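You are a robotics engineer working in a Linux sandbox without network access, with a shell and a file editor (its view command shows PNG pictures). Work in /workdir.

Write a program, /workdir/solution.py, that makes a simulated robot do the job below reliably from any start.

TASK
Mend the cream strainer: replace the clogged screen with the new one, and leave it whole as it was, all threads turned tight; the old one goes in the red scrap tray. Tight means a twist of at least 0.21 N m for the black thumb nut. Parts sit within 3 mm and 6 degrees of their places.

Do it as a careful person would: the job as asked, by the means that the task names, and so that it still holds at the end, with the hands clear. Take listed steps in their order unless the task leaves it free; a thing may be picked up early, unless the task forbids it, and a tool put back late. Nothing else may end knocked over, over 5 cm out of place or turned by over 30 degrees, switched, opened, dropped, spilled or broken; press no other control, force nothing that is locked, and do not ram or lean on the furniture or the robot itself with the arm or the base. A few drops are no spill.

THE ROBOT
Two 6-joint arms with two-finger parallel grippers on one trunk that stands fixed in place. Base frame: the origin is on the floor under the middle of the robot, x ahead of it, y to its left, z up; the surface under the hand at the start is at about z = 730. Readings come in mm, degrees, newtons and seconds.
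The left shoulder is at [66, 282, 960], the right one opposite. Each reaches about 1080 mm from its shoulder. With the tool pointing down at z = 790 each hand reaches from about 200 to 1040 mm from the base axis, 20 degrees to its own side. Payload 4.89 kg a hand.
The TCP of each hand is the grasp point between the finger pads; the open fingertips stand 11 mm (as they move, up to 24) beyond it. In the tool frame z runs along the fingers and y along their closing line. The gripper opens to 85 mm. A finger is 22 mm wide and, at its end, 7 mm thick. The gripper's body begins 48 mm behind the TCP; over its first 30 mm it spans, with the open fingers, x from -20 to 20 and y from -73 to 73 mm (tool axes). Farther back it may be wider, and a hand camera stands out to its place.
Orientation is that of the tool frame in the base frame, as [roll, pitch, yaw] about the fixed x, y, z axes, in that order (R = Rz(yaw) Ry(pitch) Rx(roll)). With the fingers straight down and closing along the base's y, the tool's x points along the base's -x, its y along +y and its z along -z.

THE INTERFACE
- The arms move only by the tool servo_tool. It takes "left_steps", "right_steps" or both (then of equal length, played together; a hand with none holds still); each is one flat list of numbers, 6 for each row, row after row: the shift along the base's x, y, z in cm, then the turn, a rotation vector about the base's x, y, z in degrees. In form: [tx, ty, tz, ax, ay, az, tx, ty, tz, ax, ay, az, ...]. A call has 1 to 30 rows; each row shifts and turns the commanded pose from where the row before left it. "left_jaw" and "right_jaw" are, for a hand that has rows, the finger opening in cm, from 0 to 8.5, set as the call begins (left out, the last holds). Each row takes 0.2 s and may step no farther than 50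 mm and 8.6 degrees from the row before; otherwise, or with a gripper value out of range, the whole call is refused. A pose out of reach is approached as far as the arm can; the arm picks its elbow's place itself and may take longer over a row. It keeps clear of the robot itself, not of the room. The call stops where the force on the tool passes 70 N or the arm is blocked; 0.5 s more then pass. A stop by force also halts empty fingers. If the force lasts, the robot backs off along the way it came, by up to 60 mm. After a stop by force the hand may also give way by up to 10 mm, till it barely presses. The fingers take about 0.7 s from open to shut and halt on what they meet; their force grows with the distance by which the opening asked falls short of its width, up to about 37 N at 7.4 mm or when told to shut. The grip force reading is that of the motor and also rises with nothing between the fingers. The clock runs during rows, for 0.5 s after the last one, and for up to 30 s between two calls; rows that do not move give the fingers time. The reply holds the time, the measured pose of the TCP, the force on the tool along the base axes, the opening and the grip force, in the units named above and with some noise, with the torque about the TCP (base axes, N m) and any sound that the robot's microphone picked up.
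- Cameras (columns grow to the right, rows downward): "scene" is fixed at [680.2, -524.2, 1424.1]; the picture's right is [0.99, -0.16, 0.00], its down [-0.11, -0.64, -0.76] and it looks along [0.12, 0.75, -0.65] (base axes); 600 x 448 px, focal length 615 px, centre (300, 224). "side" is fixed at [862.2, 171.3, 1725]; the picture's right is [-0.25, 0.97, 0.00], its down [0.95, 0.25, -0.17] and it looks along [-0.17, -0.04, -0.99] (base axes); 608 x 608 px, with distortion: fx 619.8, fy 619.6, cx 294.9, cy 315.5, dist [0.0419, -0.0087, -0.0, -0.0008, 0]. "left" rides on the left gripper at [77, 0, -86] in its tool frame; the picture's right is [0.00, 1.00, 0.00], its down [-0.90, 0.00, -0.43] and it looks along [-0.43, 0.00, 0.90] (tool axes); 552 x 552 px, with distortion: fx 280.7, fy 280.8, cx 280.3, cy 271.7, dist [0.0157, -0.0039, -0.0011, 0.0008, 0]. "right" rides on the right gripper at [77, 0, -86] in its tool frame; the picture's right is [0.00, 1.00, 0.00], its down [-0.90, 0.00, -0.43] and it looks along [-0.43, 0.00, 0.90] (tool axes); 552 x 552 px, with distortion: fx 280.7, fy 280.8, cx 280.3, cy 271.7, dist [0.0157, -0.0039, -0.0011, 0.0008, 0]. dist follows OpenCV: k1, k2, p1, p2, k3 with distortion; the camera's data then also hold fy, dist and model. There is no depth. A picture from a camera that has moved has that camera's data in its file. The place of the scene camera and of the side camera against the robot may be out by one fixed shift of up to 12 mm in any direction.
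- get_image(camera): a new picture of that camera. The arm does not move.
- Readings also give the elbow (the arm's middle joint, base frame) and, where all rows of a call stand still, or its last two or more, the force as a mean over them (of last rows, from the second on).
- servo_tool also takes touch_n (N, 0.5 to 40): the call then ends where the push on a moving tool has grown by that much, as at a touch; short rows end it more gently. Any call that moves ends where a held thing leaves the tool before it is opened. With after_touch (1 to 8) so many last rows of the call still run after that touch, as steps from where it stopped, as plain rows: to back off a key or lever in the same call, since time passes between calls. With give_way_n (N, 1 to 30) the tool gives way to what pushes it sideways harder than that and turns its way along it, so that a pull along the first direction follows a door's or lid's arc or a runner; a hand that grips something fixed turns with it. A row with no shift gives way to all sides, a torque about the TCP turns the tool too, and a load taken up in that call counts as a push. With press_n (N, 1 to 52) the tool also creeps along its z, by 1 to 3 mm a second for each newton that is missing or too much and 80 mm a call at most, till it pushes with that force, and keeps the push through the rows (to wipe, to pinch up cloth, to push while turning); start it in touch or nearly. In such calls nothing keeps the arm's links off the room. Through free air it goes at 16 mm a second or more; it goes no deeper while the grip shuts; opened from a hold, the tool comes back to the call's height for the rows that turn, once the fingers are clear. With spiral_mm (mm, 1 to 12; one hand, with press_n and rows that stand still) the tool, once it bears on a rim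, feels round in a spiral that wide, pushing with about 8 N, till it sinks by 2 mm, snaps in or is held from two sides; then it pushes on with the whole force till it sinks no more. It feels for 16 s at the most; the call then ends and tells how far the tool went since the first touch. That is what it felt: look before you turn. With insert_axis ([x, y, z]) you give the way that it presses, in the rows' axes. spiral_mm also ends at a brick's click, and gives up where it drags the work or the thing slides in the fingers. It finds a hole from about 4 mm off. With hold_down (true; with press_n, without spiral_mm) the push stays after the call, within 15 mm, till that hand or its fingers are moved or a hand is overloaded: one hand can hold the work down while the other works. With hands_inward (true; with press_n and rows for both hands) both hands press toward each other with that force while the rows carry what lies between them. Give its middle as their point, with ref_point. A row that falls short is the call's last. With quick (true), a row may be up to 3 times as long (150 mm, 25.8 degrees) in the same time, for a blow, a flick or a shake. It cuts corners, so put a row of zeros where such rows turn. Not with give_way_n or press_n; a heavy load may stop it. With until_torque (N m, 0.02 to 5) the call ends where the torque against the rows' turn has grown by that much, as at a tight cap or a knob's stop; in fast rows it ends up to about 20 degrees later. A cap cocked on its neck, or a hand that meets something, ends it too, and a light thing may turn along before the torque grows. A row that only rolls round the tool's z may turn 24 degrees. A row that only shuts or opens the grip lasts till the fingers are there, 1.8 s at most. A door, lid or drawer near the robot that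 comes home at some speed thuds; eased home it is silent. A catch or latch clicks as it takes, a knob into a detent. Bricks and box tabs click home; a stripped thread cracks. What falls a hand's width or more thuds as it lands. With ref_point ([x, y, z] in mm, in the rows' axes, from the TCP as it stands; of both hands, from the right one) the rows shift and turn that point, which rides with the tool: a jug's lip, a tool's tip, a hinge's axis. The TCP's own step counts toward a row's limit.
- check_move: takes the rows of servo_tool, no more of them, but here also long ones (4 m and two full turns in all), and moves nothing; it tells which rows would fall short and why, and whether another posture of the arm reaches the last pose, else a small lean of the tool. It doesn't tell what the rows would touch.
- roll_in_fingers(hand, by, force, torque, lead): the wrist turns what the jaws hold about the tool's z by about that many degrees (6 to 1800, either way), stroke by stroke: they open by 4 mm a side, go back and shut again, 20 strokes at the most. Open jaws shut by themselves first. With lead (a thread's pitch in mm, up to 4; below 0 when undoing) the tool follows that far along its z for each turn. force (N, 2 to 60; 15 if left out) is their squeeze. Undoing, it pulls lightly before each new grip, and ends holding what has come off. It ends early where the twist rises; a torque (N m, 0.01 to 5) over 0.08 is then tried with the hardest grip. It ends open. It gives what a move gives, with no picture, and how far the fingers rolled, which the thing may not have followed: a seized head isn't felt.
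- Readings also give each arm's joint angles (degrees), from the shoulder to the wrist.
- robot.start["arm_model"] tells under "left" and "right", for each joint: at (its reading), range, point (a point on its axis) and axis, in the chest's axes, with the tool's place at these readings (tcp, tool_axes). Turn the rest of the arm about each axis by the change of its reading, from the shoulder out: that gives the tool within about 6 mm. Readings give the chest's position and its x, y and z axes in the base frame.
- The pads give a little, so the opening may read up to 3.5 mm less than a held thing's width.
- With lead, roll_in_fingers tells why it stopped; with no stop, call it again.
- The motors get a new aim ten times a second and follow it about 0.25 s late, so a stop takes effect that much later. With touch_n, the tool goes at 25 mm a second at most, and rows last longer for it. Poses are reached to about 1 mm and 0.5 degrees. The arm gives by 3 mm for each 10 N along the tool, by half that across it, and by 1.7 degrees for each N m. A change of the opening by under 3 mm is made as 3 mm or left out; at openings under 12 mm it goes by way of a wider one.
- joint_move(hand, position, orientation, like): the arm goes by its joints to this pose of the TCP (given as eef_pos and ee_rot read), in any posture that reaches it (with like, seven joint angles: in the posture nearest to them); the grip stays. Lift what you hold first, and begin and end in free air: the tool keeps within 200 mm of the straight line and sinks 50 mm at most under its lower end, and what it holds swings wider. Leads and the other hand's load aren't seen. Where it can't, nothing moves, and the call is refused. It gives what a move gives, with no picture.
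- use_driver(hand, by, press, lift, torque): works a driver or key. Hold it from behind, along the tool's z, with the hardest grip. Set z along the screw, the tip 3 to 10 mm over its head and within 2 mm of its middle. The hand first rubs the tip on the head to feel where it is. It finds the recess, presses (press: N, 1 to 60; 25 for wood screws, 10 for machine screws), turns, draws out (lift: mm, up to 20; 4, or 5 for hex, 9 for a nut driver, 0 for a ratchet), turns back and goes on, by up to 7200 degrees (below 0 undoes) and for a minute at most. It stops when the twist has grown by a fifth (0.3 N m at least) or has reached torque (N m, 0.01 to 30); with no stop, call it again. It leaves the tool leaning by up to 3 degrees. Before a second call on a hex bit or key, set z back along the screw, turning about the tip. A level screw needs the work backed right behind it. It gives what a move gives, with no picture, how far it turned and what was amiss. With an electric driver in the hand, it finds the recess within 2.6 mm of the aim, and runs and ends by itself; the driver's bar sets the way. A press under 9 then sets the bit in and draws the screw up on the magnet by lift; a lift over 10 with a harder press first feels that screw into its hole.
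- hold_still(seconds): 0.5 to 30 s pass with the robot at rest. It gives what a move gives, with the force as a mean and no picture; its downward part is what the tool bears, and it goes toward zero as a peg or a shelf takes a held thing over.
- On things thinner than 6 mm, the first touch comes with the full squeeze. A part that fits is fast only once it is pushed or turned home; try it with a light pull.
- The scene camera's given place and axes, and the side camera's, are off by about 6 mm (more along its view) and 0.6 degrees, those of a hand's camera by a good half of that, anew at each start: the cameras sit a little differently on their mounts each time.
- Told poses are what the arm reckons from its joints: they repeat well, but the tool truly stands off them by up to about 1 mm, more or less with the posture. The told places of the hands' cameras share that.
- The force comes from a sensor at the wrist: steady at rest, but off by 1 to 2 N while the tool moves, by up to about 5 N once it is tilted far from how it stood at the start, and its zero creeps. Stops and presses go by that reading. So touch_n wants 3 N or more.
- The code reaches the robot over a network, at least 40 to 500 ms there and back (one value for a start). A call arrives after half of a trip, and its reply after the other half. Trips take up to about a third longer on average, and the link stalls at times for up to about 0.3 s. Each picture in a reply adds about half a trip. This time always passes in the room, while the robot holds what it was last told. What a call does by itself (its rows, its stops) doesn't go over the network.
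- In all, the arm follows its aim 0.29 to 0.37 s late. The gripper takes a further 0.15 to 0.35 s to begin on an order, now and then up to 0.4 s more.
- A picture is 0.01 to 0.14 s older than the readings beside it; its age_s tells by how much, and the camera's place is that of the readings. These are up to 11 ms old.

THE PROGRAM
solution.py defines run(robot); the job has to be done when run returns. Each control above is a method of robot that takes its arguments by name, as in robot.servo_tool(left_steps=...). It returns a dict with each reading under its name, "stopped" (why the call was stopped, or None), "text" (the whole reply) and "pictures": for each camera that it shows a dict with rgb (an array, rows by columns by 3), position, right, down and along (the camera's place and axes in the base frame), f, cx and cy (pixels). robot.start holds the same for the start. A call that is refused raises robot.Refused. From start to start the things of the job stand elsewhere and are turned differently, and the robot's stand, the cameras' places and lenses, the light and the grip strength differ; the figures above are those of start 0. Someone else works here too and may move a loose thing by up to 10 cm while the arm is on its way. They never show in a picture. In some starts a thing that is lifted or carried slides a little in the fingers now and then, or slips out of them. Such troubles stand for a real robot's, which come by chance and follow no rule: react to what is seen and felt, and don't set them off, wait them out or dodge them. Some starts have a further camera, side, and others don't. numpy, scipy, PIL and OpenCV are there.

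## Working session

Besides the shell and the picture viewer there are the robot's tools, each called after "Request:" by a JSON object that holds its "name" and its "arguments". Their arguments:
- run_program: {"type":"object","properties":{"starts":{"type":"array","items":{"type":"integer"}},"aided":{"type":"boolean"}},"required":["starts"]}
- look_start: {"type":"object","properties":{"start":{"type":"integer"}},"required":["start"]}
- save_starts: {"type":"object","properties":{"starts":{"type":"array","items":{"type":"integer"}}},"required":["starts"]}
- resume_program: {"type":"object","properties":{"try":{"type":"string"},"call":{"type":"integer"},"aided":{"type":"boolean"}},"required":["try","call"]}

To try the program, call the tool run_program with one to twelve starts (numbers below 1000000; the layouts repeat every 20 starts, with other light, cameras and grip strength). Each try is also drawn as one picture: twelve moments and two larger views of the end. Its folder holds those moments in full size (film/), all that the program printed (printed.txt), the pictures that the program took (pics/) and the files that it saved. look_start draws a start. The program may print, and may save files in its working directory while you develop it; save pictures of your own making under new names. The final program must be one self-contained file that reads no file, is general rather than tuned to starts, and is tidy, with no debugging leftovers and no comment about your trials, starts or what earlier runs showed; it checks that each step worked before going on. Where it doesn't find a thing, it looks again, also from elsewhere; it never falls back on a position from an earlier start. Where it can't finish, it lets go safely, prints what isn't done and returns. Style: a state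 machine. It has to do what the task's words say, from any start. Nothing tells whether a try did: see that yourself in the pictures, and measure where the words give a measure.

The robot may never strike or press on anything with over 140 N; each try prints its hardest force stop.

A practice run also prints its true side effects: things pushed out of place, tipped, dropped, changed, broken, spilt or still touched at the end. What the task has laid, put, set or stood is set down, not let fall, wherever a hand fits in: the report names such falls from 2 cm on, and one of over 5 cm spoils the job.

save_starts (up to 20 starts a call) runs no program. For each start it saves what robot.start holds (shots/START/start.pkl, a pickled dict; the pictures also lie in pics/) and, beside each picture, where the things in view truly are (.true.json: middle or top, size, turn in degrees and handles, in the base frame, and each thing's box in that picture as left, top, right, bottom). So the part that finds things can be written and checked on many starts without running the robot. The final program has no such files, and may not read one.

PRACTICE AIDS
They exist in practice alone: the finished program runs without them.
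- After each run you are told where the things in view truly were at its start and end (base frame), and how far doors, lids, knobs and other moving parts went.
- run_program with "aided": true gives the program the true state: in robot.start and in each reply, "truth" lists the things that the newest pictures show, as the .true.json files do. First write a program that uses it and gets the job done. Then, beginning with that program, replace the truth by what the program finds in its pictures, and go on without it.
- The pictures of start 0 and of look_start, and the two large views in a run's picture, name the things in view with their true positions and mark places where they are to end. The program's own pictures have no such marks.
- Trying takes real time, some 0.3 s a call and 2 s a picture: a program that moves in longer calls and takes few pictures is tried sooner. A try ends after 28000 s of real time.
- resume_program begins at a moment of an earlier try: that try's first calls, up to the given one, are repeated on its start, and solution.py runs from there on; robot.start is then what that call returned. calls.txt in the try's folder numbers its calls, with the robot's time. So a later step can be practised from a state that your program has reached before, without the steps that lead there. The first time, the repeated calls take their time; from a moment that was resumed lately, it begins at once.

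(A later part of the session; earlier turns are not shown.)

View /workdir/runs/033_start607/film.png

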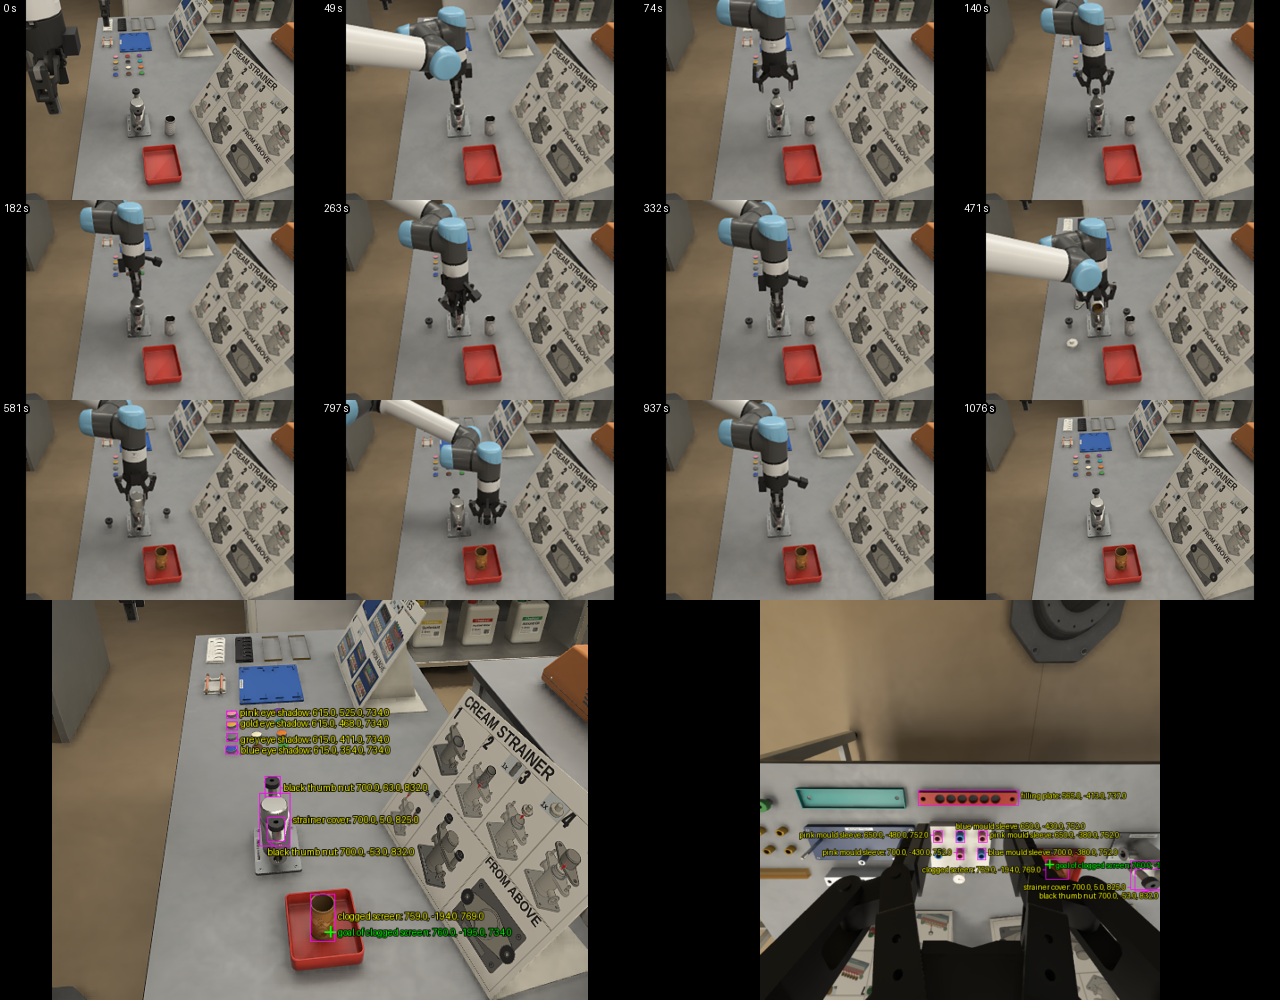

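View /workdir/runs/033_start611/film.png

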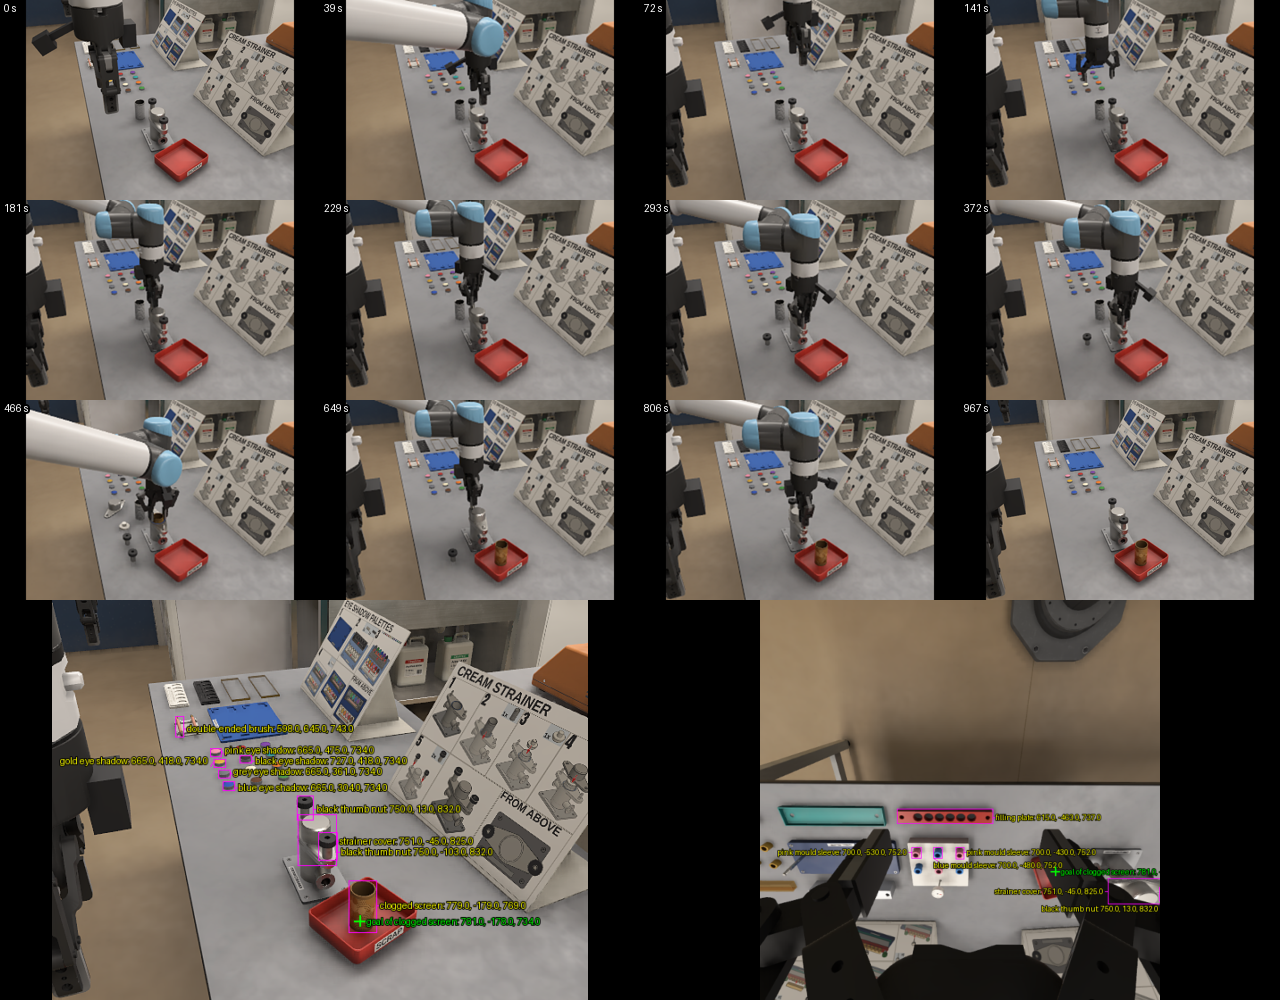

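```bash
cd /workdir; cmp solution.py final_033.py && cmp solution.py runs/033_start611/solution.py && echo same; python3 -m pyflakes solution.py; grep -n "print(" solution.py; grep -n -i "#.*\(trial\|start [0-9]\|earlier run\|debug\|todo\)" solution.py; cat pv.py; ls runs/033_start607/pics | wc -l
```

```text
same
1417:                print(f"The {nut.name} is tight: it bears {borne:.2f} N m.")
1472:        print(f"Setback in '{self.step.value}': {setback}")
1587:        print("The strainer is mended, and the clogged screen is in the scrap tray.")
1606:                print(f"While giving up: {setback}")
1607:        print("Not done:", "; ".join(step.value for step in STEPS[STEPS.index(self.step):]))
import glob,cv2,numpy as np,json,sys
def pics(run):
    fs=sorted(f for f in glob.glob(f'/workdir/runs/{run}/pics/*.png') if not f.split('/')[-1].startswith('000'))
    calls=[int(l.split()[0]) for l in open(f'/workdir/runs/{run}/calls.txt') if 'get_image' in l]
    return dict(zip(calls,fs))
def crop(f,point,size,out=320,label=''):
    j=json.load(open(f[:-4]+'.json')); im=cv2.imread(f); d=np.array(point)-j['position']
    u=np.array([d@j['right'],d@j['down']])/(d@j['along'])*j['f']+(j['cx'],j['cy'])
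    c=np.clip(u,size/2,552-size/2).astype(int)
    im=cv2.resize(im[c[1]-size//2:c[1]+size//2,c[0]-size//2:c[0]+size//2],(out,out),interpolation=cv2.INTER_CUBIC)
    cv2.putText(im,f"{label} {np.round(j['position']).astype(int).tolist()}",(4,14),0,.45,(0,255,0),1); return im
def sheet(ims,n=4):
    while len(ims)%n: ims.append(ims[0]*0)
    cv2.imwrite('/workdir/tmp/a.png',np.vstack([np.hstack(ims[i:i+n]) for i in range(0,len(ims),n)]))
198
python3.13: No module named pyflakes
```

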